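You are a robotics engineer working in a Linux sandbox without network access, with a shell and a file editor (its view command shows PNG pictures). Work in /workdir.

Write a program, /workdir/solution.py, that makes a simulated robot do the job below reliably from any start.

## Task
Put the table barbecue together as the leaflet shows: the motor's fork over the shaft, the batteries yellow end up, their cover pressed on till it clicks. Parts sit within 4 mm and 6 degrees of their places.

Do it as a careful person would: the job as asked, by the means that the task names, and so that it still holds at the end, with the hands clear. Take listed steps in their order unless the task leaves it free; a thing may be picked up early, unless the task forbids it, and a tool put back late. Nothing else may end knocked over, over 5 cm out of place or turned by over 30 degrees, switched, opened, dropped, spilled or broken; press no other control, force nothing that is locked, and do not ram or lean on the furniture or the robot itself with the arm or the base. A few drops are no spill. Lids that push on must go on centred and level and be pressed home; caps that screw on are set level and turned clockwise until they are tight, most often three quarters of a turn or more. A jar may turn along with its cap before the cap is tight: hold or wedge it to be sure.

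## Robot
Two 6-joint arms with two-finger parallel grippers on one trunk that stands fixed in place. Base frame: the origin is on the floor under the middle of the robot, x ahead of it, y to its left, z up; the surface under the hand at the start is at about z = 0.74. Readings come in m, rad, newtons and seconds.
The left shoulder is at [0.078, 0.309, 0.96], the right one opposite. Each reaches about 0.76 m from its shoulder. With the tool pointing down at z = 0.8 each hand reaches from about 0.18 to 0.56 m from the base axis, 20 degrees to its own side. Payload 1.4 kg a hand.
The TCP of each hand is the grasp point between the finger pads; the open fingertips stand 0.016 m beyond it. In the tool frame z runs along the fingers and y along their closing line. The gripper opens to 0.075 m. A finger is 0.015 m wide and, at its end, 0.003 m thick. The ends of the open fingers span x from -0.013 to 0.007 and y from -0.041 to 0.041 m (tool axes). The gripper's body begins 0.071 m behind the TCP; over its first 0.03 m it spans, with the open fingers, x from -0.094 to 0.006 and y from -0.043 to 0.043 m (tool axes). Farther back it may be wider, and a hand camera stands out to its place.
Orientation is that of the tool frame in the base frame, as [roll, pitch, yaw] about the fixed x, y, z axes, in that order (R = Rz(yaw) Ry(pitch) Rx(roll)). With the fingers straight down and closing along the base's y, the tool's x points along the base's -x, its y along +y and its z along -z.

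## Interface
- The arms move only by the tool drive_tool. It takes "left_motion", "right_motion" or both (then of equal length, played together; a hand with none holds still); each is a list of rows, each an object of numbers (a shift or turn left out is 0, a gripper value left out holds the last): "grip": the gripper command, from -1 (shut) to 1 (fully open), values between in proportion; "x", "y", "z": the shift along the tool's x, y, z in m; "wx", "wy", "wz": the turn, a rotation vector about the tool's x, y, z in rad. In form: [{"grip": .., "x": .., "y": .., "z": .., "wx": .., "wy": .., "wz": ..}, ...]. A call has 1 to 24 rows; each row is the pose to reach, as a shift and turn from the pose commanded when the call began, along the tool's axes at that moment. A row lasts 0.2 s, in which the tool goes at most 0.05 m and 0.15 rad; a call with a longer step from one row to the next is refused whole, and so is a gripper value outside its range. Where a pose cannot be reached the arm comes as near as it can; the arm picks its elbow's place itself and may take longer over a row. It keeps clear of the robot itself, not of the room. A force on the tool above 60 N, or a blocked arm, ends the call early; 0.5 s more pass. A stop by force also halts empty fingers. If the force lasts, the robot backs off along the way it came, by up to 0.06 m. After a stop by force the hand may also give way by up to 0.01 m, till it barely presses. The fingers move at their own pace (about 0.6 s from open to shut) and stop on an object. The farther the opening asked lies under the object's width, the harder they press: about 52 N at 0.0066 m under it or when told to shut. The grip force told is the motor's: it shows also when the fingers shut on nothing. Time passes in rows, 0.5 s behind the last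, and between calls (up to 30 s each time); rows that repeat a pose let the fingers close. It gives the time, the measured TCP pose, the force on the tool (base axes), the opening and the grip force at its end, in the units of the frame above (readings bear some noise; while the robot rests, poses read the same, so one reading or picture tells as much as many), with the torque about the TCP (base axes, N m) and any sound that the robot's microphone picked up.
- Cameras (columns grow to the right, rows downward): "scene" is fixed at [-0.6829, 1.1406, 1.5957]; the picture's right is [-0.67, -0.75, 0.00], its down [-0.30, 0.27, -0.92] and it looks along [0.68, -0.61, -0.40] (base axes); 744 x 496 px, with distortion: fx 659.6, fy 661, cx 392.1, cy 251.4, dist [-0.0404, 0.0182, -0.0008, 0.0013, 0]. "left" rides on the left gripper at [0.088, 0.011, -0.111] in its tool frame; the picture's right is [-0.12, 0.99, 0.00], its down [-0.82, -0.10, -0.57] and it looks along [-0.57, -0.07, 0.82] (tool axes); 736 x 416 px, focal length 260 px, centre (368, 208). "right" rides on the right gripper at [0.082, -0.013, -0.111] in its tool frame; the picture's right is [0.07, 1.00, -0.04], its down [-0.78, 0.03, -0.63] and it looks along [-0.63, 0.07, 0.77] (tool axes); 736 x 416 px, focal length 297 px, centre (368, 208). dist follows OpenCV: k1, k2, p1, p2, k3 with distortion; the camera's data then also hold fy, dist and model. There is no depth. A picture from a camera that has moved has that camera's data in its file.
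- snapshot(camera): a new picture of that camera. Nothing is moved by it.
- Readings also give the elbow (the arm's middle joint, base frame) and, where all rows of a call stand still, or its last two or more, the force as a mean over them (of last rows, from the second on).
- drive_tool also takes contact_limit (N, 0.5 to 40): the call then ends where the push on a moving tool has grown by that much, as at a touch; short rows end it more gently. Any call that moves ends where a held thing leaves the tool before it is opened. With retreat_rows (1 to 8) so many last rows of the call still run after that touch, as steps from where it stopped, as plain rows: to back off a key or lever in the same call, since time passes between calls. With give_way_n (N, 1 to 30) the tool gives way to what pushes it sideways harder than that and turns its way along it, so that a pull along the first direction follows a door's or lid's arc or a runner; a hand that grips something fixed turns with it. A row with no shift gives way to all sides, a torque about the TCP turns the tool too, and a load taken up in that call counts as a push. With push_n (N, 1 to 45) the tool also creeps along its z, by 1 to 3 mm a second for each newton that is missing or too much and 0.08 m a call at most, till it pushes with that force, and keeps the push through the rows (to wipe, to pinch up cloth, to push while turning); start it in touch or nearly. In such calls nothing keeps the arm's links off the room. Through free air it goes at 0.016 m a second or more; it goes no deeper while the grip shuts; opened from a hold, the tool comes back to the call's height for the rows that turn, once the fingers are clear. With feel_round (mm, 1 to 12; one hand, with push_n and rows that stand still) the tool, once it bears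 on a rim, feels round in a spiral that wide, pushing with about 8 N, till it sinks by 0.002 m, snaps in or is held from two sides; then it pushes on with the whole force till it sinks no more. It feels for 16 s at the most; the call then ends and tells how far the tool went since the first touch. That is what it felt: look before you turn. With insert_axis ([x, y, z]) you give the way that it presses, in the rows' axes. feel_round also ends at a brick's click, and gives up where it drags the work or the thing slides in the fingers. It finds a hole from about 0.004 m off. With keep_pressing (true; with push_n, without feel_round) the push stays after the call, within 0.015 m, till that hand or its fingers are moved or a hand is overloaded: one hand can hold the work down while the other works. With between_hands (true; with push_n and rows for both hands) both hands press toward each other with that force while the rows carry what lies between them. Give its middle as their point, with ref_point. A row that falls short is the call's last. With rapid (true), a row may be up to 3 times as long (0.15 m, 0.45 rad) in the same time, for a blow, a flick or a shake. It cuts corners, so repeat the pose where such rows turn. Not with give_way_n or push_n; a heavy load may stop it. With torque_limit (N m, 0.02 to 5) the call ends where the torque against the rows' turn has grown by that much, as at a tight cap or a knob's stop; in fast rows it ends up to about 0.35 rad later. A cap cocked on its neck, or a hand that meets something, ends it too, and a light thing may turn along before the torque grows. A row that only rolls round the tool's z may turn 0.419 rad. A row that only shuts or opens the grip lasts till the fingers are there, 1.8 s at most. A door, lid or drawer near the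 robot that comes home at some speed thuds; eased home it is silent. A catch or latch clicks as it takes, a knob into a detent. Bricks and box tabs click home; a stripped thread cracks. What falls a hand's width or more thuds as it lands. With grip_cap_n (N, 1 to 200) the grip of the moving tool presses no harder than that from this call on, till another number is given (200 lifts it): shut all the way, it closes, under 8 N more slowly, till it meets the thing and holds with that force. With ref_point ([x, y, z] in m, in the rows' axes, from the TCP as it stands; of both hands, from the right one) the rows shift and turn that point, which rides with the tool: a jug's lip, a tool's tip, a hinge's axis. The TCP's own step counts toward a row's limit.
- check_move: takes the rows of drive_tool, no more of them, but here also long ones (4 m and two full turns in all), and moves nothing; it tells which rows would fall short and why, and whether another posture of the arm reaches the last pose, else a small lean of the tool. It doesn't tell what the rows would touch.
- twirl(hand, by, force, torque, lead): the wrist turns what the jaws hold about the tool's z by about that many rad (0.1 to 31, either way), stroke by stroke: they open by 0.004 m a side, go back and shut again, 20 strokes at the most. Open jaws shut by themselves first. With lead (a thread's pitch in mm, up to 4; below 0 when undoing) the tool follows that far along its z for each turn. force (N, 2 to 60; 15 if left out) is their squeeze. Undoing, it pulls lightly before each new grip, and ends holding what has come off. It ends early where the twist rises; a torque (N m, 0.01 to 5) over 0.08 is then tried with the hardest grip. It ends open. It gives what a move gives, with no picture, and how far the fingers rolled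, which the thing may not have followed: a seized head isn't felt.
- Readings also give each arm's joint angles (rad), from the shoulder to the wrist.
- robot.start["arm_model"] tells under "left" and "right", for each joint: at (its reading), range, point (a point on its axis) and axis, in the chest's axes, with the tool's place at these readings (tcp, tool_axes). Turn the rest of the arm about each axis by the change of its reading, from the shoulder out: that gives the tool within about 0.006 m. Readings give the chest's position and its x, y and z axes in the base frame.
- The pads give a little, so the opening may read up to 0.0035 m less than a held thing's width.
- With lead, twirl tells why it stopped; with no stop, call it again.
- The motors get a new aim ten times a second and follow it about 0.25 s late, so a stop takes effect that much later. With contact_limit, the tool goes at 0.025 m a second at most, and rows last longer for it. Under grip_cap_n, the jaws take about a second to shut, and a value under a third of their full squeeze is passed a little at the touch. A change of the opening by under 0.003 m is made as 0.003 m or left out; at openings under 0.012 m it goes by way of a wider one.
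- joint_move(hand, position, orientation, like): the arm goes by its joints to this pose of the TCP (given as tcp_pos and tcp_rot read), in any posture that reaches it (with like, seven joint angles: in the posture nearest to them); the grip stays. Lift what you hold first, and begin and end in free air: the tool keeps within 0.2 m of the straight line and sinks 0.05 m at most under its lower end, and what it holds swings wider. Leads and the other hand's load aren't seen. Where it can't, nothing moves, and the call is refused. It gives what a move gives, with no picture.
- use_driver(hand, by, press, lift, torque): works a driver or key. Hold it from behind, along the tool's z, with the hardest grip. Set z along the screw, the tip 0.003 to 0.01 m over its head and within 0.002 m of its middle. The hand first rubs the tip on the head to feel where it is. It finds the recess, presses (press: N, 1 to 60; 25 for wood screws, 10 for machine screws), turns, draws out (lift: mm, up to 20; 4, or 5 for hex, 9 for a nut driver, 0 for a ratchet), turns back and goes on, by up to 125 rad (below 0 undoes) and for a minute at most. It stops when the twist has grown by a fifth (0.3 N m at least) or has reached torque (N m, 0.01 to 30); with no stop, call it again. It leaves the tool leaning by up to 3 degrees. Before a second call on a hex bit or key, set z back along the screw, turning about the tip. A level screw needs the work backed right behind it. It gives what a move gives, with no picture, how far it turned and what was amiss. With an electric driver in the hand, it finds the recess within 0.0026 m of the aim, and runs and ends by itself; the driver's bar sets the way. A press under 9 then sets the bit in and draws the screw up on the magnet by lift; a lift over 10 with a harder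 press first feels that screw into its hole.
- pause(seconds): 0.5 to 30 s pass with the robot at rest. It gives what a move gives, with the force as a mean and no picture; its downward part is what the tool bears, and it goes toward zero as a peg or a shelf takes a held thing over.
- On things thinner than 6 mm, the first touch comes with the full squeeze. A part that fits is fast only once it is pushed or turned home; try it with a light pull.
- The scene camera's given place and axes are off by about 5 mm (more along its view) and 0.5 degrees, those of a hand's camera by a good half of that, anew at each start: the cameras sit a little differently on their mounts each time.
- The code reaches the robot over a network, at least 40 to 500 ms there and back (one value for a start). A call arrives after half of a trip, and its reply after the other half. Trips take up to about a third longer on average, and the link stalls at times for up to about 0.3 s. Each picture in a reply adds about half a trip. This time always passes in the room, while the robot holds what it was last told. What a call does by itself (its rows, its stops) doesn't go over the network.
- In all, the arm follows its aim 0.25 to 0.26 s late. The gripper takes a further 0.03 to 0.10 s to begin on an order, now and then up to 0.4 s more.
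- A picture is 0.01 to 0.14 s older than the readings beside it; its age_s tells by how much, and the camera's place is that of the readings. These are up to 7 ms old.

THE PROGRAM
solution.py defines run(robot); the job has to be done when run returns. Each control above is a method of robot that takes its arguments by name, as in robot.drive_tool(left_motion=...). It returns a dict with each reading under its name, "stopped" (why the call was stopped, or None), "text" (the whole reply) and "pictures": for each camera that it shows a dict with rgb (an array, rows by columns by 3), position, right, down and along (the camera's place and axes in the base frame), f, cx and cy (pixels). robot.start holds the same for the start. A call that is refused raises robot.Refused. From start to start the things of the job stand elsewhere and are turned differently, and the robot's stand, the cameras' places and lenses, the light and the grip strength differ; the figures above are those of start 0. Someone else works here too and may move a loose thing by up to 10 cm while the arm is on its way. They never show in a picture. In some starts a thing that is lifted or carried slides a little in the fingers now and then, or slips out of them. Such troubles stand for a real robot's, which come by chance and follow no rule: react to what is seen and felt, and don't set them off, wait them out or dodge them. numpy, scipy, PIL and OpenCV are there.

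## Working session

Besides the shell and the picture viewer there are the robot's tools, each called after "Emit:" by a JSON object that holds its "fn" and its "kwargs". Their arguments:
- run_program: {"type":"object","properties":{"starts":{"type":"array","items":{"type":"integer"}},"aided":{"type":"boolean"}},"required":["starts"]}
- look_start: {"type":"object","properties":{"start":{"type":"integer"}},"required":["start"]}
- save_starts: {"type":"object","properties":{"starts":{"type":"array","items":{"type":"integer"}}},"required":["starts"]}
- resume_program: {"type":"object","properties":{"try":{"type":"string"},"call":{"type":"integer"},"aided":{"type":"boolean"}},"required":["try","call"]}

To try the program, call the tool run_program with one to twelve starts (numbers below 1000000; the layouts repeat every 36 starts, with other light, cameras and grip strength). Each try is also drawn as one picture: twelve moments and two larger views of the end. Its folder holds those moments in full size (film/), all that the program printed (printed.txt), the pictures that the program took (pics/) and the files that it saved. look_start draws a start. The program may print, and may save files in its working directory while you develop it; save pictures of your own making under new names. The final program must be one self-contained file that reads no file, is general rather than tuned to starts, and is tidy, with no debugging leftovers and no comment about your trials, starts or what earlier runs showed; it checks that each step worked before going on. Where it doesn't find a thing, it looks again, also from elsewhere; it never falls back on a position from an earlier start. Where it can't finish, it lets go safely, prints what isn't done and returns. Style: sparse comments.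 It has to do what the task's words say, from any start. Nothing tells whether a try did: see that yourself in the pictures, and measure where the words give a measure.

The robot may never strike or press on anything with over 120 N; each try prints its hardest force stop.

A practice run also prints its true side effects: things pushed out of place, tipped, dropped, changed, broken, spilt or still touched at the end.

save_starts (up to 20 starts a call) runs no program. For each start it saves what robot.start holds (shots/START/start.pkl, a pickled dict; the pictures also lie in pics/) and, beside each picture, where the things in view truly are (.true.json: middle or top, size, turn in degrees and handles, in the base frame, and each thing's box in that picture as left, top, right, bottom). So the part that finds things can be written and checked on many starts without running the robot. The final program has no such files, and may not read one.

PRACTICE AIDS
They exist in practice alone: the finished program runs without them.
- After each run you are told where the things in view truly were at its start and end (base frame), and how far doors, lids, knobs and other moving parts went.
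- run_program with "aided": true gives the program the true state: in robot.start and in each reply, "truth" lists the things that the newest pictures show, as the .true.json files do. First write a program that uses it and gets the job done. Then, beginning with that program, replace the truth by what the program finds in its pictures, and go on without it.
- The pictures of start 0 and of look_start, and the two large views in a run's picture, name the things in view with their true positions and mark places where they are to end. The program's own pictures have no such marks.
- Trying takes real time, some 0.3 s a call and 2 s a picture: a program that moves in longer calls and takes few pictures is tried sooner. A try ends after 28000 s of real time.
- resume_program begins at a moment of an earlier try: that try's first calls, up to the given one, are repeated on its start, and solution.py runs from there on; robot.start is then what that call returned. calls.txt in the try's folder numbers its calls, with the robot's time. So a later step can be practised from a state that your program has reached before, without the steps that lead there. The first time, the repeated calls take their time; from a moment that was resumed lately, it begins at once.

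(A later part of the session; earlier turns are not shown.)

View /workdir/view/a.png

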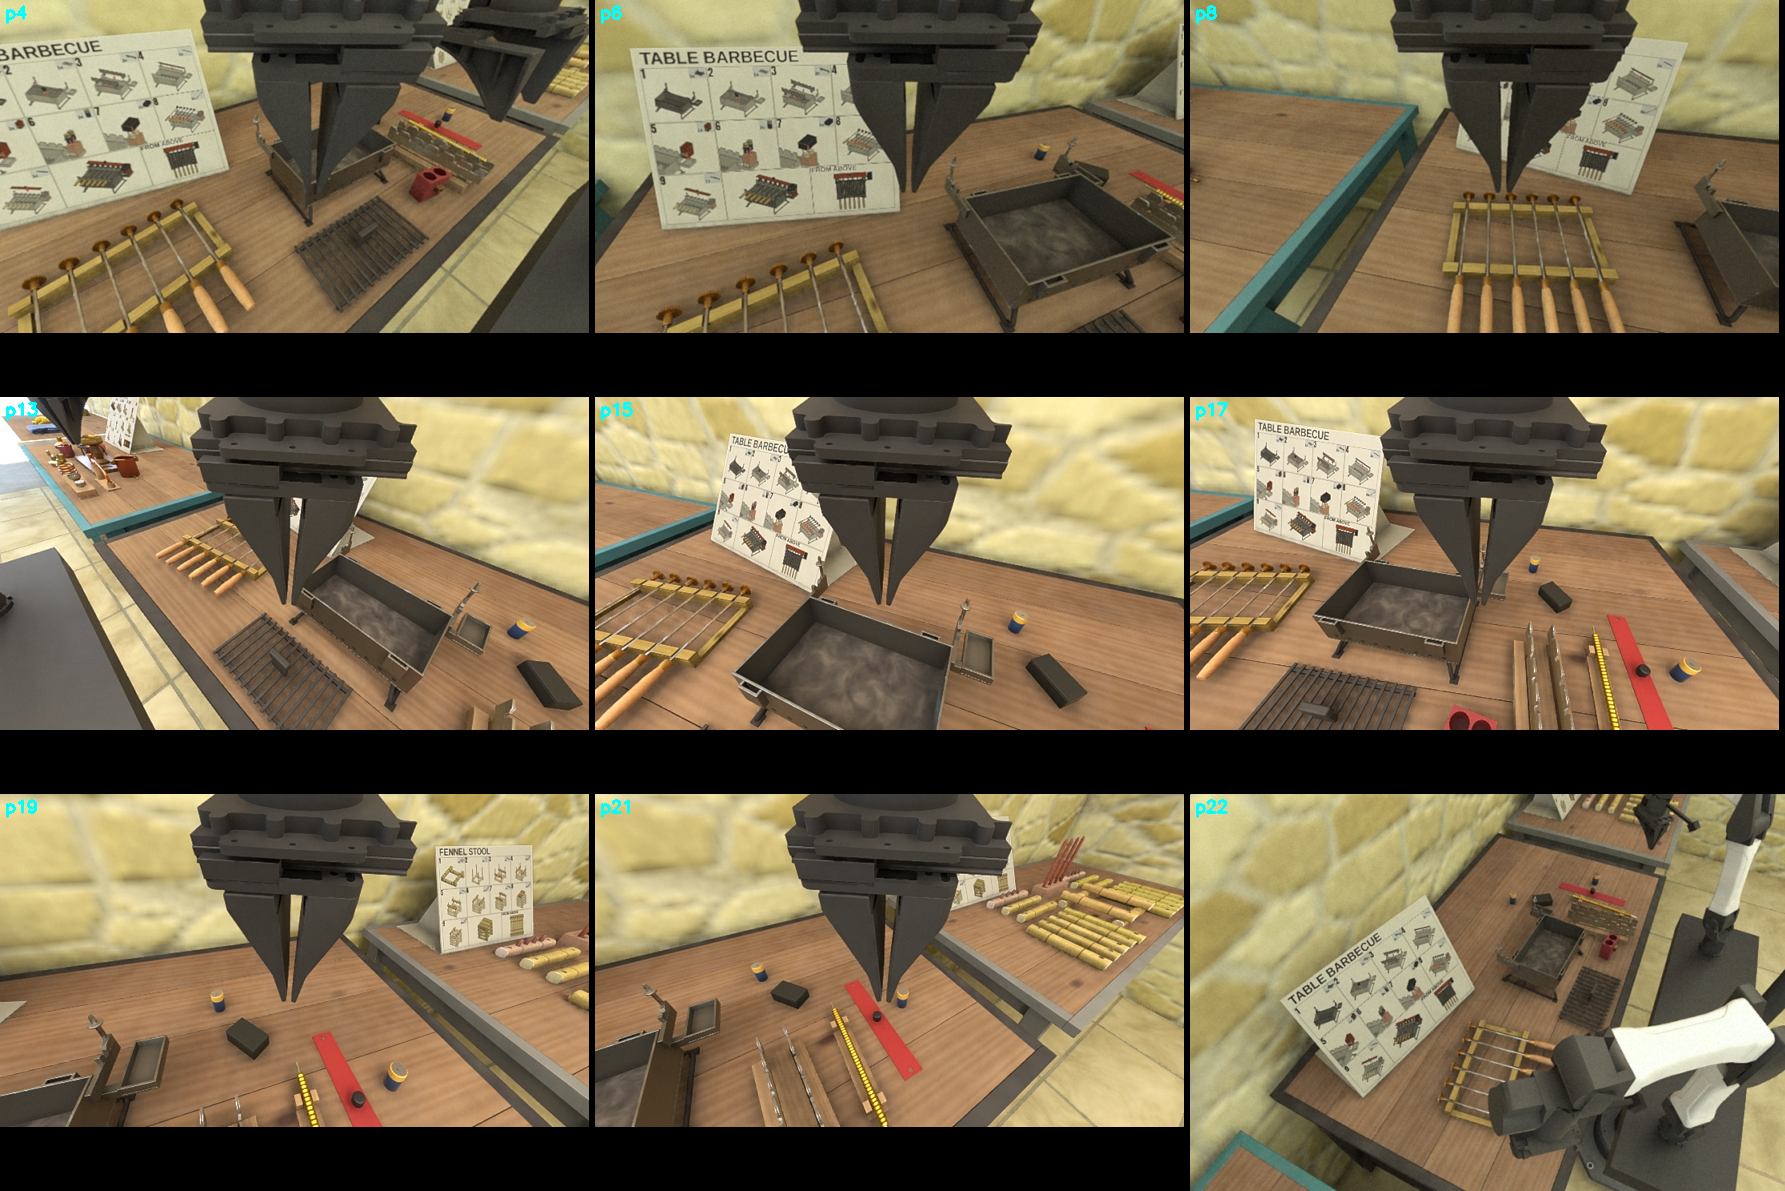

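```bash
cd /workdir && ls && wc -l src/*.py dev/*.py && cat src/a_geom.py src/b_parts.py
```

```text
dev
pics
runs
shots
solution.py
src
start0
view
   230 src/a_geom.py
   189 src/b_parts.py
   195 src/c_view.py
   344 src/d_arm.py
   262 src/e_room.py
   288 src/g_plan.py
   238 src/i_job.py
    97 dev/ba.py
    36 dev/ba0.py
    24 dev/ba2.py
    24 dev/ba3.py
     9 dev/build.py
    14 dev/crop.py
    29 dev/e1.py
    50 dev/e2.py
    19 dev/e3.py
     8 dev/ed.py
    33 dev/fitg.py
    91 dev/hook.py
    33 dev/kin.py
    24 dev/lay.py
    18 dev/leaf.py
    15 dev/lv.py
    59 dev/mock.py
    12 dev/mont.py
    95 dev/pm.py
    40 dev/r1.py
    21 dev/r2.py
    60 dev/refine.py
    19 dev/replay.py
    36 dev/sf.py
    18 dev/stiff.py
    29 dev/t1.py
    12 dev/t2.py
     9 dev/tr.py
     8 dev/truth.py
     4 dev/v.py
    23 dev/vz.py
   103 dev/xlib.py
  2818 total
"""Puts the table barbecue together.

Every part is found by fitting the edges of a solid model to the pictures. The hands are
steered by where their own cameras see the part and its seat.
"""
from functools import partial
from itertools import product

import cv2
import numpy as np
from numpy.linalg import inv, norm
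from scipy.linalg import block_diag
from scipy.sparse import csr_matrix
from scipy.sparse.csgraph import dijkstra
from scipy.spatial import ConvexHull
from scipy.spatial.transform import Rotation

MM = 0.001
DEG = np.pi / 180
UP = np.array([0.0, 0.0, 1.0])
HANDS = ("left", "right")


class Trouble(Exception):
    """A step has not worked."""


class Lost(Trouble):
    """A thing is not where it was thought to be."""

    def __init__(self, thing):
        super().__init__(f"the {thing.kind.name} is not where it should be")
        self.thing = thing


# ---------------------------------------------------------------- geometry

def pose(rotation=np.eye(3), position=(0, 0, 0)):
    count = np.broadcast_shapes(np.shape(rotation)[:-2], np.shape(position)[:-1])
    m = np.zeros(count + (4, 4))
    m[..., :3, :3], m[..., :3, 3], m[..., 3, 3] = rotation, position, 1
    return m


def shift(x=0.0, y=0.0, z=0.0):
    return pose(position=np.stack(np.broadcast_arrays(x, y, z), -1))


def about(axis, angle):
    i, j = (axis + 1) % 3, (axis + 2) % 3
    m = np.zeros(np.shape(angle) + (3, 3))
    m[..., axis, axis] = 1
    m[..., i, i] = m[..., j, j] = np.cos(angle)
    m[..., j, i] = np.sin(angle)
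    m[..., i, j] = -m[..., j, i]
    return m


rx, ry, rz = (partial(about, axis) for axis in range(3))


def turn(vector):
    matrix = Rotation.from_rotvec(np.reshape(vector, (-1, 3))).as_matrix()
    return matrix.reshape(np.shape(vector) + (3,))


def turn_of(rotation):
    return Rotation.from_matrix(rotation.reshape(-1, 3, 3)).as_rotvec().reshape(rotation.shape[:-1])


def unit(v):
    return v / np.maximum(norm(v, axis=-1, keepdims=True), 1e-12)


def wrap(angle, period=2 * np.pi):
    return (angle + period / 2) % period - period / 2


def yaw_of(m):
    return np.arctan2(m[..., 1, 0], m[..., 0, 0])


def apply(m, points):
    """The points moved by a pose, or by each of many poses."""
    origin = m[:3, 3] if m.ndim == 2 else m[..., None, :3, 3]
    return np.asarray(points) @ m[..., :3, :3].mT + origin


def nudged(m, twist):
    """The pose shifted by twist[:3] and turned about its own origin by twist[3:]."""
    return pose(turn(twist[..., 3:]) @ m[..., :3, :3], m[..., :3, 3] + twist[..., :3])


def twist_between(a, b):
    return np.concatenate([b[..., :3, 3] - a[..., :3, 3],
                           turn_of(b[..., :3, :3] @ a[..., :3, :3].mT)], -1)


def lever(arm):
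    """Maps a twist about one point to the twist about a point that lies `arm` from it."""
    m = np.eye(6)
    m[:3, 3:] = np.cross(arm, np.eye(3))
    return m


def both(rotation):
    return np.kron(np.eye(2), rotation)


def sigmas(x, y, z, roll, pitch, yaw):
    return np.array([x * MM, y * MM, z * MM, roll * DEG, pitch * DEG, yaw * DEG])


def combinations(*values):
    return [grid.ravel() for grid in np.meshgrid(*values, indexing="ij")]


# ---------------------------------------------------------------- solid models

class Solid:
    """A convex solid between two rings of corners. Edges are rows of x, y, z and a radius."""

    def __init__(self, low, high, edges=None):
        low, high = np.asarray(low, float), np.asarray(high, float)
        self.corners = np.r_[low, high]
        if edges is None:
            edges = np.r_[ring_edges(low), ring_edges(high), with_radius(np.stack([low, high], 1))]
        self.edges = edges


def with_radius(pairs):
    return np.concatenate([pairs, np.zeros((len(pairs), 2, 1))], 2)


def ring_edges(ring):
    return with_radius(np.stack([ring, np.roll(ring, 1, 0)], 1))


def circle(centre, axis, radius):
    a = unit(np.cross(axis, np.eye(3)[np.argmin(np.abs(axis))]))
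    b = np.cross(unit(np.asarray(axis, float)), a)
    t = np.arange(24)[:, None] * np.pi / 12
    return np.asarray(centre) + radius / np.cos(np.pi / 24) * (np.cos(t) * a + np.sin(t) * b)


def prism(outline, axis, low, high):
    outline = np.asarray(outline, float)
    return Solid(np.insert(outline, axis, low, 1), np.insert(outline, axis, high, 1))


def box(x0, x1, y0, y1, z0, z1):
    return prism([(x0, y0), (x1, y0), (x1, y1), (x0, y1)], 2, z0, z1)


def walls(x0, x1, y0, y1, z0, z1, t):
    return [box(x0, x1, y0, y0 + t, z0, z1), box(x0, x1, y1 - t, y1, z0, z1),
            box(x0, x0 + t, y0 + t, y1 - t, z0, z1), box(x1 - t, x1, y0 + t, y1 - t, z0, z1)]


def rod(a, b, ra, rb=None, rims=(True, True)):
    a, b = np.asarray(a, float), np.asarray(b, float)
    rb = ra if rb is None else rb
    rings = circle(a, b - a, ra), circle(b, b - a, rb)
    edges = [np.array([[[*a, side * ra], [*b, side * rb]] for side in (1, -1)])]
    edges += [ring_edges(ring) for ring, sharp in zip(rings, rims) if sharp]
    return Solid(*rings, np.concatenate(edges))


class Shape:
    """A union of convex solids, given in millimetres, with points along its edges."""

    def __init__(self, solids, marks=(), step=2.5):
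        faces = [np.unique(ConvexHull(s.corners).equations.round(3), axis=0) for s in solids]
        self.first = np.cumsum([0] + [len(f) for f in faces[:-1]])
        self.faces = (np.concatenate(faces) * [1, 1, 1, MM]).astype(np.float32)
        self.hulls = [s.corners * MM for s in solids]
        self.corners = np.concatenate(self.hulls)
        self.low, self.high = self.corners.min(0), self.corners.max(0)
        self.middle = (self.low + self.high) / 2
        self.extent = norm(self.corners - self.middle, axis=1).max()

        edges = np.concatenate([s.edges for s in solids] + list(marks)) * MM
        along = edges[:, 1] - edges[:, 0]
        length = norm(along[:, :3], axis=1)
        count = np.maximum(1, np.round(length / (step * MM))).astype(int)
        index = np.repeat(np.arange(len(edges)), count)
        share = np.concatenate([(np.arange(n) + 0.5) / n for n in count])
        samples = edges[index, 0] + share[:, None] * along[index]
        tangent = unit(along[index, :3])

        a = unit(np.cross(tangent, [0.53, 0.64, 0.55]))
        b = np.cross(tangent, a)
        filled = sum(self.depth(samples[:, :3] + 0.4 * MM * (np.cos(t) * a + np.sin(t) * b)) > 0
                     for t in np.arange(16) * np.pi / 8)
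        marked = index >= len(edges) - sum(len(m) for m in marks)
        keep = marked | (samples[:, 3] != 0) | (filled < 8)
        self.source = index[keep], share[keep]  # build: drop
        self.points, self.radius = samples[keep, :3], samples[keep, 3]
        self.tangent, self.length = tangent[keep], (length / count)[index][keep]
        probes = np.r_[self.corners, self.points]
        self.probes = probes[np.unique(np.floor(probes / 0.012), axis=0, return_index=True)[1]]

    def heights(self, points):
        return self.faces[:, :3] @ points.T.astype(np.float32) + self.faces[:, 3:]

    def depth(self, points):
        """How far each point lies inside the shape; outside, about minus its distance."""
        return -np.maximum.reduceat(self.heights(points), self.first).min(0)

    def distance(self, points, within):
        """About how far each point is from the shape; only roughly where that is over `within`."""
        far = norm(points - points.clip(self.low, self.high), axis=-1)
        near = far < within
        if near.any():
            far[near] = np.maximum(-self.depth(points[near]), np.where(far[near] > 0, far[near], -1))
        return far

    def hides(self, eye, points, margin=-0.2 * MM):
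        start = self.heights(eye[None]) - np.float32(margin)
        rate = self.heights(points) - np.float32(margin) - start
        rate[np.abs(rate) < 1e-9] = 1e-9
        at = -start / rate
        enter = np.maximum.reduceat(np.where(rate < 0, at, 0), self.first)
        leave = np.minimum.reduceat(np.where(rate > 0, at, 1), self.first)
        return (np.maximum(enter, 0) < np.minimum(leave, 1)).any(0)

    def outline(self, eye):
        """Edge points as seen from the eye; those of round solids lie on the silhouette."""
        side = unit(np.cross(self.tangent, self.points - eye))
        return self.points + self.radius[:, None] * side
from a_geom import *  # build: drop


# ---------------------------------------------------------------- the kit, at its nominal size

SIDES = (1, -1)
NOTCHES, SLOTS = np.outer((38.5, 46), np.arange(6) - 2.5)
TROUGH_FLOOR = np.transpose(combinations(np.arange(-100, 101, 25), np.arange(-50, 51, 25), 45)) * MM


def trough_solids():
    solids = walls(-120.6, 120.6, -72.3, 72.3, 45.4, 109.2, 2.8)
    solids += [box(-117.8, 117.8, -69.5, 69.5, 45.4, 47.7)]
    for sx in SIDES:
        for sy in SIDES:
            solids += [box(sx * 72.4, sx * 101.4, sy * 77.4, sy * 80.3, 79.5, 109.2),
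                       box(sx * 72.4, sx * 75.4, sy * 72.3, sy * 77.4, 79.5, 109.2),
                       box(sx * 98.4, sx * 101.4, sy * 72.3, sy * 77.4, 79.5, 109.2),
                       rod((sx * 112.7, sy * 52.7, 45.4), (sx * 112.7, sy * 82.6, 2), 3.7,
                           rims=(0, 0)),
                       box(sx * 105.9, sx * 119.5, sy * 72.9, sy * 86.6, 0, 1)]
        ends = sx * 120.6, sx * 126.5
        pin = sx * 123.4, 113.8
        solids += [rod((sx * 112.7, -78.6, 3), (sx * 112.7, 78.6, 3), 3, rims=(0, 0)),
                   box(*ends, 48.3, 121.3, 88.2, 106.9),
                   prism([(85.1, 106.9), (92.6, 106.9), (92.6, 114.2), (90, 119), (85.1, 119)],
                         0, *ends),
                   prism([(121.3, 106.9), (100.6, 106.9), (100.6, 114.2), (103.2, 119),
                          (121.3, 119)], 0, *ends),
                   rod((*pin, 119), (*pin, 158), 2.9, rims=(0, 0)),
                   rod((*pin, 148), (*pin, 150), 7.6),
                   rod((*pin, 158), (*pin, 165), 2.9, 1.2, rims=(0, 1))]
    solids += walls(139.1, 181.4, 60.9, 132, 67.9, 84.2, 2.95)
    return solids + [box(142, 178.5, 63.8, 129.1, 67.9, 71.3), box(120.6, 139.1, 59, 70, 61.6, 71.3)]


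def grate_solids():
    """Most of the bars have no edges, lest they be taken for their neighbours."""
    bars = [box(x - 2.6, x + 2.6, -65.5, 65.5, 6.5, 9.8) for x in np.linspace(-111, 111, 14)]
    for bar in bars[1:4] + bars[5:9] + bars[10:-1]:
        bar.edges = bar.edges[:0]
    return ([box(-16.5, 16.5, -3.7, 3.7, 9.8, 39.8), box(-20.7, 20.7, -5.5, 5.5, 39.8, 54.4)]
            + [box(-113.5, 113.5, s * 53.1, s * 58.7, 0, 6.5) for s in SIDES] + bars)


def rest_solids():
    def flank(x, side):
        return [(x + side * 3.4, 20), (x + side * 3.4, 29), (x + side * 8.2, 36.9)]

    teeth = [flank(a, 1) + flank(b, -1)[::-1] for a, b in zip(NOTCHES, NOTCHES[1:])]
    teeth += [flank(s * NOTCHES[-1], s) + [(s * 120.3, 36.9), (s * 120.3, 20)] for s in SIDES]
    return ([box(-120.3, 120.3, -1.7, 1.7, 0, 20)] + [prism(t, 1, -1.7, 1.7) for t in teeth]
            + [box(s * 76, s * 97.4, -1.7, 1.7, -27.2, 0) for s in SIDES])


def rest_rack_solids():
    return ([box(-105.7, 105.7, -43.4, 43.4, 0, 5.7), box(-105.7, 105.7, -18.6, 18.6, 5.7, 21.8)]
            + [box(-105.7, 105.7, s * 23.9, s * 43.4, 5.7, 21.8) for s in SIDES])


def turned(*sections):
    """Round sections along x, each as its two ends, their radii and which rims are sharp."""
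    return [rod((a, 0, 0), (b, 0, 0), ra, rb, rims) for a, b, ra, rb, *rims in sections]


def shaft_solids():
    return turned((-137.7, -117, 2.5, 2.5, 1, 0), (-117, 117, 6.1, 6.1, 1, 1),
                  (117, 137.7, 2.5, 2.5, 0, 1))


def cradle_solids():
    solids = [box(-96.3, 96.3, -17.3, 17.3, 0, 4.6)]
    for s in SIDES:
        solids += [box(s * 74.2, s * 89.4, -17.3, 17.3, 4.6, 14.1)]
        solids += [box(s * 74.2, s * 89.4, t * 7.7, t * 17.3, 14.1, 21.9) for t in SIDES]
    return solids


def motor_solids():
    return ([box(-17.2, 17.2, -31.5, 31.5, 0.6, 65), box(-27.8, -17.2, -8.6, 8.6, 44.5, 46.7)]
            + [box(-27.8, -17.2, s * 4.6, s * 8.6, 33, 44.5) for s in SIDES],
            rims(13, (0, 15.2, 65.1), (0, -15.2, 65.1)))


def battery_solids():
    return ([rod((0, 0, 0.2), (0, 0, 45.6), 12.3, rims=(1, 0)),
             rod((0, 0, 45.6), (0, 0, 46.5), 12.3, 11.4, rims=(0, 1))], rims(12.3, (0, 0, 32.3)))


def cover_solids():
    return [box(-20.6, 20.6, -35, 35, 0.2, 28.7)]


def spit_solids():
    return turned((-135.7, -120, 6.6, 8.7, 1, 0), (-120, -85, 8.7, 9.6, 0, 0),
                  (-85, -55.8, 9.6, 7, 0, 1), (-55.8, -41.7, 6.7, 6.7, 0, 1),
                  (-41.7, 119, 2.2, 2.2, 0, 0), (119, 131.8, 4.3, 4.3, 1, 0),
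                  (131.8, 135.7, 12.8, 12.8, 1, 1))


def spit_rack_solids():
    blocks = list(zip([-143.9, *(SLOTS + 4)], [*(SLOTS - 4), 143.9]))
    return ([box(s * 57.5, s * 72.8, -143.9, 143.9, 0, 21.2) for s in SIDES]
            + [box(s * 57.5, s * 72.8, *block, 21.2, 26.3) for s in SIDES for block in blocks]
            + [box(-57.5, 57.5, s * 129.7, s * 143.9, 0, 8.9) for s in SIDES])


def guard_solids():
    return ([box(-133.7, 133.7, -20.1, 20.1, 0, 2.5), rod((0, 0, 2.5), (0, 0, 11.5), 5.2, rims=(1, 0)),
             rod((0, 0, 11.5), (0, 0, 24.7), 9.4)], rims(3.8, (123.3, 0, 2.5), (-123.3, 0, 2.5)))


def leaflet_solids():
    return [prism([(0, 0), (148, 268), (150, 0)], 1, -210, 210)]


def rims(radius, *centres):
    return [ring_edges(circle(centre, UP, radius)) for centre in centres]


DOWN = np.diag([-1.0, 1.0, -1.0])
ALONG, ACROSS, AROUND = (0, 180), (90, -90), range(0, 360, 15)
PITCHES = (-30, -15, 0, 10, 20, 30, 40, 47, 54, 60)


class Holds:
    """Ways to grip a kind of part: the pads' middle, the tool's axes, the width and a cost."""

    def __init__(self, families):
        rows = np.reshape([(*point, heading, pitch, width, cost, sum(lean))
                           for point, headings, width, cost, *lean in families
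                           for heading in headings for pitch in PITCHES], (-1, 8))
        self.points = rows[:, :3] * MM
        heading, pitch, width, cost, lean = rows[:, 3:].T
        self.axes = rx(lean * DEG) @ rz(heading * DEG) @ ry(-pitch * DEG) @ DOWN
        self.widths, self.costs = width * MM, cost + (pitch / 40) ** 2 - pitch.clip(None, 0) / 40
        self.usual = (heading % 45 == 0) & (pitch % 10 == 0) & (cost < 1.1)


class Kind:
    """A kind of thing. `yaws` are the turns that leave it the same; `lift` and `entry` tell how
    deep it sits in its rack and in its seat, and `play` how far the jaws open past it. It counts
    as seen when the share `plain` of its edges is found."""

    def __init__(self, name, shape, yaws=ALONG, holds=(), lift=10, entry=0, play=14, plain=0.4):
        self.name, self.shape, self.holds = name, shape, Holds(holds)
        self.turns, self.plain = pose(rz(np.array(yaws) * DEG)), plain
        self.lift, self.entry, self.play = lift * MM, entry * MM, play * MM


TROUGH = Kind("trough", Shape(trough_solids()), (0,), play=9, plain=0.35, holds=(
    [((x, s * 70.9, 93), ALONG, 2.5, abs(x) / 150) for s in SIDES for x in (-45, 0, 45)]
    + [((t * 87, s * 74.9, 95), ALONG, 10.8, 0.7) for s in SIDES for t in SIDES]
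    + [((s * 119.2, y, 93), ACROSS, 2.5, 0.4) for s in SIDES for y in (-30, 15)]))
GRATE = Kind("grate", Shape(grate_solids()), entry=62,
             holds=[((0, 0, 46), ALONG, 11.6, 0), ((0, 0, 46), ACROSS, 42.4, 0.6)])
REST = Kind("spit rest", Shape(rest_solids()), lift=22, entry=27, play=8,
            holds=[((x, 0, 19), ALONG, 3.3, abs(x) / 60) for x in (-38.5, 0, 38.5)])
SHAFT = Kind("worm shaft", Shape(shaft_solids()), lift=14, entry=11, play=9, plain=0.28,
             holds=[((x, 0, 2), ALONG, 13.4, abs(x) / 35 + 0.4 * (lean == 0), lean)
                    for x in (-40, 0, 40) for lean in (0, -8)])
MOTOR = Kind("motor", Shape(*motor_solids(), 1.5),
             (0,), entry=12.5, holds=[((0, 0, 50), ALONG, 63.4, 0), ((0, 0, 58), ACROSS, 34.6, 0.4)])
BATTERY = Kind("battery", Shape(*battery_solids(), 1.5), AROUND, entry=30,
               holds=[((0, 0, 40), AROUND, 25, 0)])
COVER = Kind("battery cover", Shape(cover_solids(), step=1.5), entry=28,
             holds=[((0, 0, 17), ACROSS, 41.6, 0)])
SPIT = Kind("spit", Shape(spit_solids()), (0,), lift=14, entry=17, play=6,
            holds=[((x, 0, 0), ALONG, 3.8, x / 100) for x in (0, 35)] + [((-80, 0, 0), ALONG, 18, 1)])
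GUARD = Kind("cog guard", Shape(*guard_solids()),
             entry=16, holds=[((0, 0, 17), AROUND, 19.2, 0)])
REST_RACK = Kind("rack of the rests", Shape(rest_rack_solids()))
CRADLE = Kind("cradle of the shaft", Shape(cradle_solids()))
SPIT_RACK = Kind("rack of the spits", Shape(spit_rack_solids()), (0,))
LEAFLET = Kind("leaflet", Shape(leaflet_solids(), step=6), (0,))

# What each rack holds, where, and how loosely.
STOCK = {REST_RACK: [(REST, (0, s * 21.2, 31.8), sigmas(2, 1.5, 0.5, 3, 0.2, 0.4)) for s in SIDES],
         CRADLE: [(SHAFT, (0, 0, 21.9), sigmas(2, 0.8, 0.5, 0, 0.2, 0.4))],
         SPIT_RACK: [(SPIT, (-37.9, y, 23.5), sigmas(2, 1.2, 0.7, 0, 0.3, 0.6)) for y in SLOTS]}

# The leaflet's steps, with each part's seat in the trough's axes: its place and its turn.
STEPS = ([(GRATE, (0, 0, 47.7), 0)]
         + [(REST, (0, s * 74.85, 110.5), 0) for s in SIDES]
         + [(SHAFT, (0, 96.6, 110.6), 0), (MOTOR, (160.25, 96.45, 72.1), 0)]
         + [(BATTERY, (160.25, 96.45 + s * 15.2, 106.3), 0) for s in SIDES]
         + [(COVER, (160.25, 96.45, 131), 0)]
         + [(SPIT, (x, -37.9, 133.6), 90) for x in NOTCHES[::-1]]
         + [(GUARD, (0, 113.8, 150), 0)])
```

```bash
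cd /workdir && cat src/c_view.py
```

```text
from a_geom import *  # build: drop


# ---------------------------------------------------------------- pictures

BINS = 12


class View:
    """One picture with its edge points, and for each direction the nearest one to each pixel."""

    def __init__(self, picture, camera):
        rgb = np.ascontiguousarray(picture["rgb"])
        self.f = float(picture["f"])
        self.centre = np.array([picture["cx"], picture["cy"]]) - 0.5
        if picture.get("dist") is not None:
            ideal = np.array([[self.f, 0, self.centre[0]], [0, self.f, self.centre[1]], [0, 0, 1]])
            lens = ideal.copy()
            lens[1, 1] = picture.get("fy", self.f)
            maps = cv2.initUndistortRectifyMap(lens, np.asarray(picture["dist"], float), None,
                                               ideal, rgb.shape[1::-1], cv2.CV_32FC1)
            rgb = cv2.remap(rgb, *maps, cv2.INTER_CUBIC, borderMode=cv2.BORDER_REPLICATE)
        self.rgb, self.camera = rgb, camera
        self.height, self.width = rgb.shape[:2]
        self.clear = np.zeros(rgb.shape[:2], np.uint8)
        self.clear[3:-3, 3:-3] = 1
        lab = cv2.cvtColor(rgb.astype(np.float32) / 255, cv2.COLOR_RGB2Lab)
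        self.lab = cv2.GaussianBlur(lab, (0, 0), 0.6)
        self.nearest = None

    def find_edges(self):
        gx = cv2.Sobel(self.lab, cv2.CV_32F, 1, 0, scale=1 / 8)
        gy = cv2.Sobel(self.lab, cv2.CV_32F, 0, 1, scale=1 / 8)
        tensor = np.dstack([(gx * gx).sum(2), (gx * gy).sum(2), (gy * gy).sum(2)])
        xx, xy, yy = tensor.transpose(2, 0, 1)
        size = np.sqrt((xx + yy + np.hypot(xx - yy, 2 * xy)) / 2)
        xx, xy, yy = cv2.GaussianBlur(tensor, (0, 0), 1.0).transpose(2, 0, 1)
        floor = max(0.9, 1.7 * np.median(size))
        row, col = np.nonzero((size > floor) & (self.clear > 0))
        xx, xy, yy, here = xx[row, col], xy[row, col], yy[row, col], size[row, col]
        angle = np.arctan2(2 * xy, xx - yy) / 2
        across = np.c_[np.cos(angle), np.sin(angle)]
        pixel = np.c_[col, row]
        ahead, behind = between(size, pixel + across), between(size, pixel - across)
        straight = np.hypot(xx - yy, 2 * xy) / (xx + yy)
        peak = (here > ahead) & (here >= behind) & (straight > 0.45)
        offset = (ahead - behind)[peak] / (2 * (2 * here - ahead - behind)[peak])
        self.edge = np.r_[[[-1e4, -1e4]], pixel[peak] + offset[:, None] * across[peak]]
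        self.strength = np.r_[0, here[peak] ** 2 / (here[peak] ** 2 + (1.4 * floor) ** 2)]
        row, col, angle = row[peak], col[peak], angle[peak]
        self.nearest = np.zeros((BINS, self.height, self.width), np.int32)
        for k in range(BINS):
            index = np.nonzero(np.abs(wrap(angle - k * np.pi / BINS, np.pi)) < 19 * DEG)[0]
            if len(index):
                empty = np.ones((self.height, self.width), np.uint8)
                empty[row[index], col[index]] = 0
                labels = cv2.distanceTransformWithLabels(empty, cv2.DIST_L2, 3,
                                                         labelType=cv2.DIST_LABEL_PIXEL)[1]
                self.nearest[k] = np.r_[0, index + 1][labels]

    @property
    def eye(self):
        return self.camera[:3, 3]

    def project(self, points):
        p = (points - self.eye) @ self.camera[:3, :3]
        return self.f * p[..., :2] / np.maximum(p[..., 2:], 1e-3) + self.centre, p[..., 2]

    def ray(self, pixels):
        p = (np.asarray(pixels, float) - self.centre) / self.f
        return np.insert(p, 2, 1, -1) @ self.camera[:3, :3].T

    def on_level(self, pixels, z):
        ray = self.ray(pixels)
        return self.eye + ray * (z - self.eye[2]) / np.minimum(ray[..., 2:], -1e-3)

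    def index(self, pixels):
        whole = np.clip(np.rint(pixels), 0, [self.width - 1, self.height - 1]).astype(int)
        return whole[..., 1], whole[..., 0]

    def shows(self, points):
        pixels, depth = self.project(points)
        return (self.clear[self.index(pixels)] > 0) & (depth > 0.02)

    def blank(self, corners, margin=0):
        """Leaves out the part of the picture that a convex body covers."""
        depth = self.project(corners)[1] - 0.015
        i, j = np.nonzero((depth > 0)[:, None] & (depth <= 0))
        cuts = corners[i] + (corners[j] - corners[i]) * (depth[i] / (depth[i] - depth[j]))[:, None]
        pixels = self.project(np.r_[corners[depth > 0], cuts])[0]
        if len(pixels):
            hull = cv2.convexHull(np.rint(pixels).astype(np.int32))
            cv2.fillConvexPoly(self.clear, hull, 0)
            if margin:
                cv2.polylines(self.clear, [hull], True, 0, 2 * margin)

    def blank_balls(self, centres, radii):
        for pixel, depth, radius in zip(*self.project(centres), radii):
            if depth > radius:
                cv2.circle(self.clear, np.rint(pixel).astype(int), int(self.f * radius / depth), 0, -1)


def between(image, pixels):
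    low = np.floor(pixels).astype(int)
    (x, y), (u, v) = low.T, (pixels - low).T
    return ((image[y, x] * (1 - u) + image[y, x + 1] * u) * (1 - v)
            + (image[y + 1, x] * (1 - u) + image[y + 1, x + 1] * u) * v)


def visible_edges(view, shape, at, scale, others=(), most=500):
    """Indices and places of the shape's edge points that nothing hides."""
    eye = apply(inv(at), view.eye) / scale
    points = shape.outline(eye)
    index = np.nonzero(view.shows(apply(at, points * scale)))[0]
    index = index[~shape.hides(eye, points[index])]
    for other, other_at in others:
        into = inv(other_at)
        start, ends = apply(into, view.eye), apply(into @ at, points[index] * scale)
        near = norm(np.cross(unit(ends - start), other.middle - start), axis=1) < other.extent
        if near.any():
            near[near] = other.hides(start, ends[near], 0.4 * MM)
            index = index[~near]
    thinning = max(1.0, len(index) / most)
    index = index[np.arange(0, len(index) - 0.5, thinning).astype(int)]
    return index, points[index] * scale, shape.length[index] * scale * thinning


def match(view, poses, points, tangents, lengths, width):
    """For many poses at once: the edge points' misses in pixels, slopes, weights and lengths."""
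    if view.nearest is None:
        view.find_edges()
    seen = inv(view.camera) @ poses
    axes = seen[:, :3, :3].transpose(0, 2, 1)
    arm, tangent = points @ axes, tangents @ axes
    p = arm + seen[:, None, :3, 3]
    depth = np.maximum(p[..., 2:], 0.01)
    flat = p[..., :2] / depth
    along = tangent[..., :2] - flat * tangent[..., 2:]
    stretch = np.hypot(along[..., 0], along[..., 1]) + 1e-9
    nx, ny = -along[..., 1] / stretch, along[..., 0] / stretch
    pixels = view.f * flat + view.centre
    direction = np.rint(np.arctan2(ny, nx) * BINS / np.pi).astype(int) % BINS
    found = view.nearest[(direction, *view.index(pixels))]
    gap = view.edge[found] - pixels
    miss = gap[..., 0] * nx + gap[..., 1] * ny
    aside = gap[..., 0] * ny - gap[..., 1] * nx
    weight = view.strength[found] * np.exp(-0.5 * ((miss / width) ** 2 + (aside / (width + 1)) ** 2))
    zoom = view.f / depth[..., 0]
    push = np.stack([nx, ny, -nx * flat[..., 0] - ny * flat[..., 1]], -1) * zoom[..., None]
    slope = np.concatenate([push, np.cross(arm, push)], -1) @ both(view.camera[:3, :3]).T
    return miss, slope, weight, lengths * stretch * zoom


class Fit:
    """A fitted pose, how well the picture fixes it, and the share of its edges that were found."""

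    def __init__(self, at, information=np.zeros((6, 6)), pull=np.zeros(6), score=0.0, length=0.0):
        self.at, self.information, self.pull = at, information, pull
        self.score, self.length = score, length

    def over(self, score):
        return self.length > 50 and self.score > score


PER_PIXEL = 0.15
SCATTER = np.random.default_rng(0).normal(size=(600, 6)).clip(-2.2, 2.2)
SCATTER[0] = 0


def fit_shape(view, shape, guess, spread, scale, others=(), tries=60):
    """Fits the shape's edges from many starts around a guess whose covariance is `spread`."""
    prior = inv(spread + np.eye(6) * 1e-10)
    twists = SCATTER[:tries] @ np.linalg.cholesky(spread + np.eye(6) * 1e-10).T
    stages = [(130, (5, 4, 3, 2, 1.5)), (300, (1.5, 1.2, 1)), (700, (1, 0.8, 0.7, 0.7))]
    at = guess
    for (most, widths), keep in zip(stages, (max(4, tries // 8), 1, 1)):
        index, points, lengths = visible_edges(view, shape, at, scale, others, most)
        if len(index) < 8:
            return Fit(guess)
        for width in widths:
            poses = nudged(guess, twists)
            miss, slope, weight, length = match(view, poses, points, shape.tangent[index],
                                                lengths, width)
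            weighted = (slope * (weight * length * PER_PIXEL / max(1, width) ** 2)[..., None])
            information = weighted.transpose(0, 2, 1) @ slope
            pull = (weighted * miss[..., None]).sum(1)
            score = (weight * length).sum(1) / length.sum(1)
            merit = (score * np.clip(np.median(length.sum(1)) / 12, 12, 60)
                     - 0.25 * ((twists @ prior) * twists).sum(1))
            twists = twists + np.linalg.solve(information + prior,
                                              (pull - twists @ prior)[..., None])[..., 0]
        order = np.argsort(-merit)[:keep]
        best = order[0]
        twists, at = twists[order], poses[best]
    return Fit(at, information[best], pull[best], score[best], length[best].sum())
```

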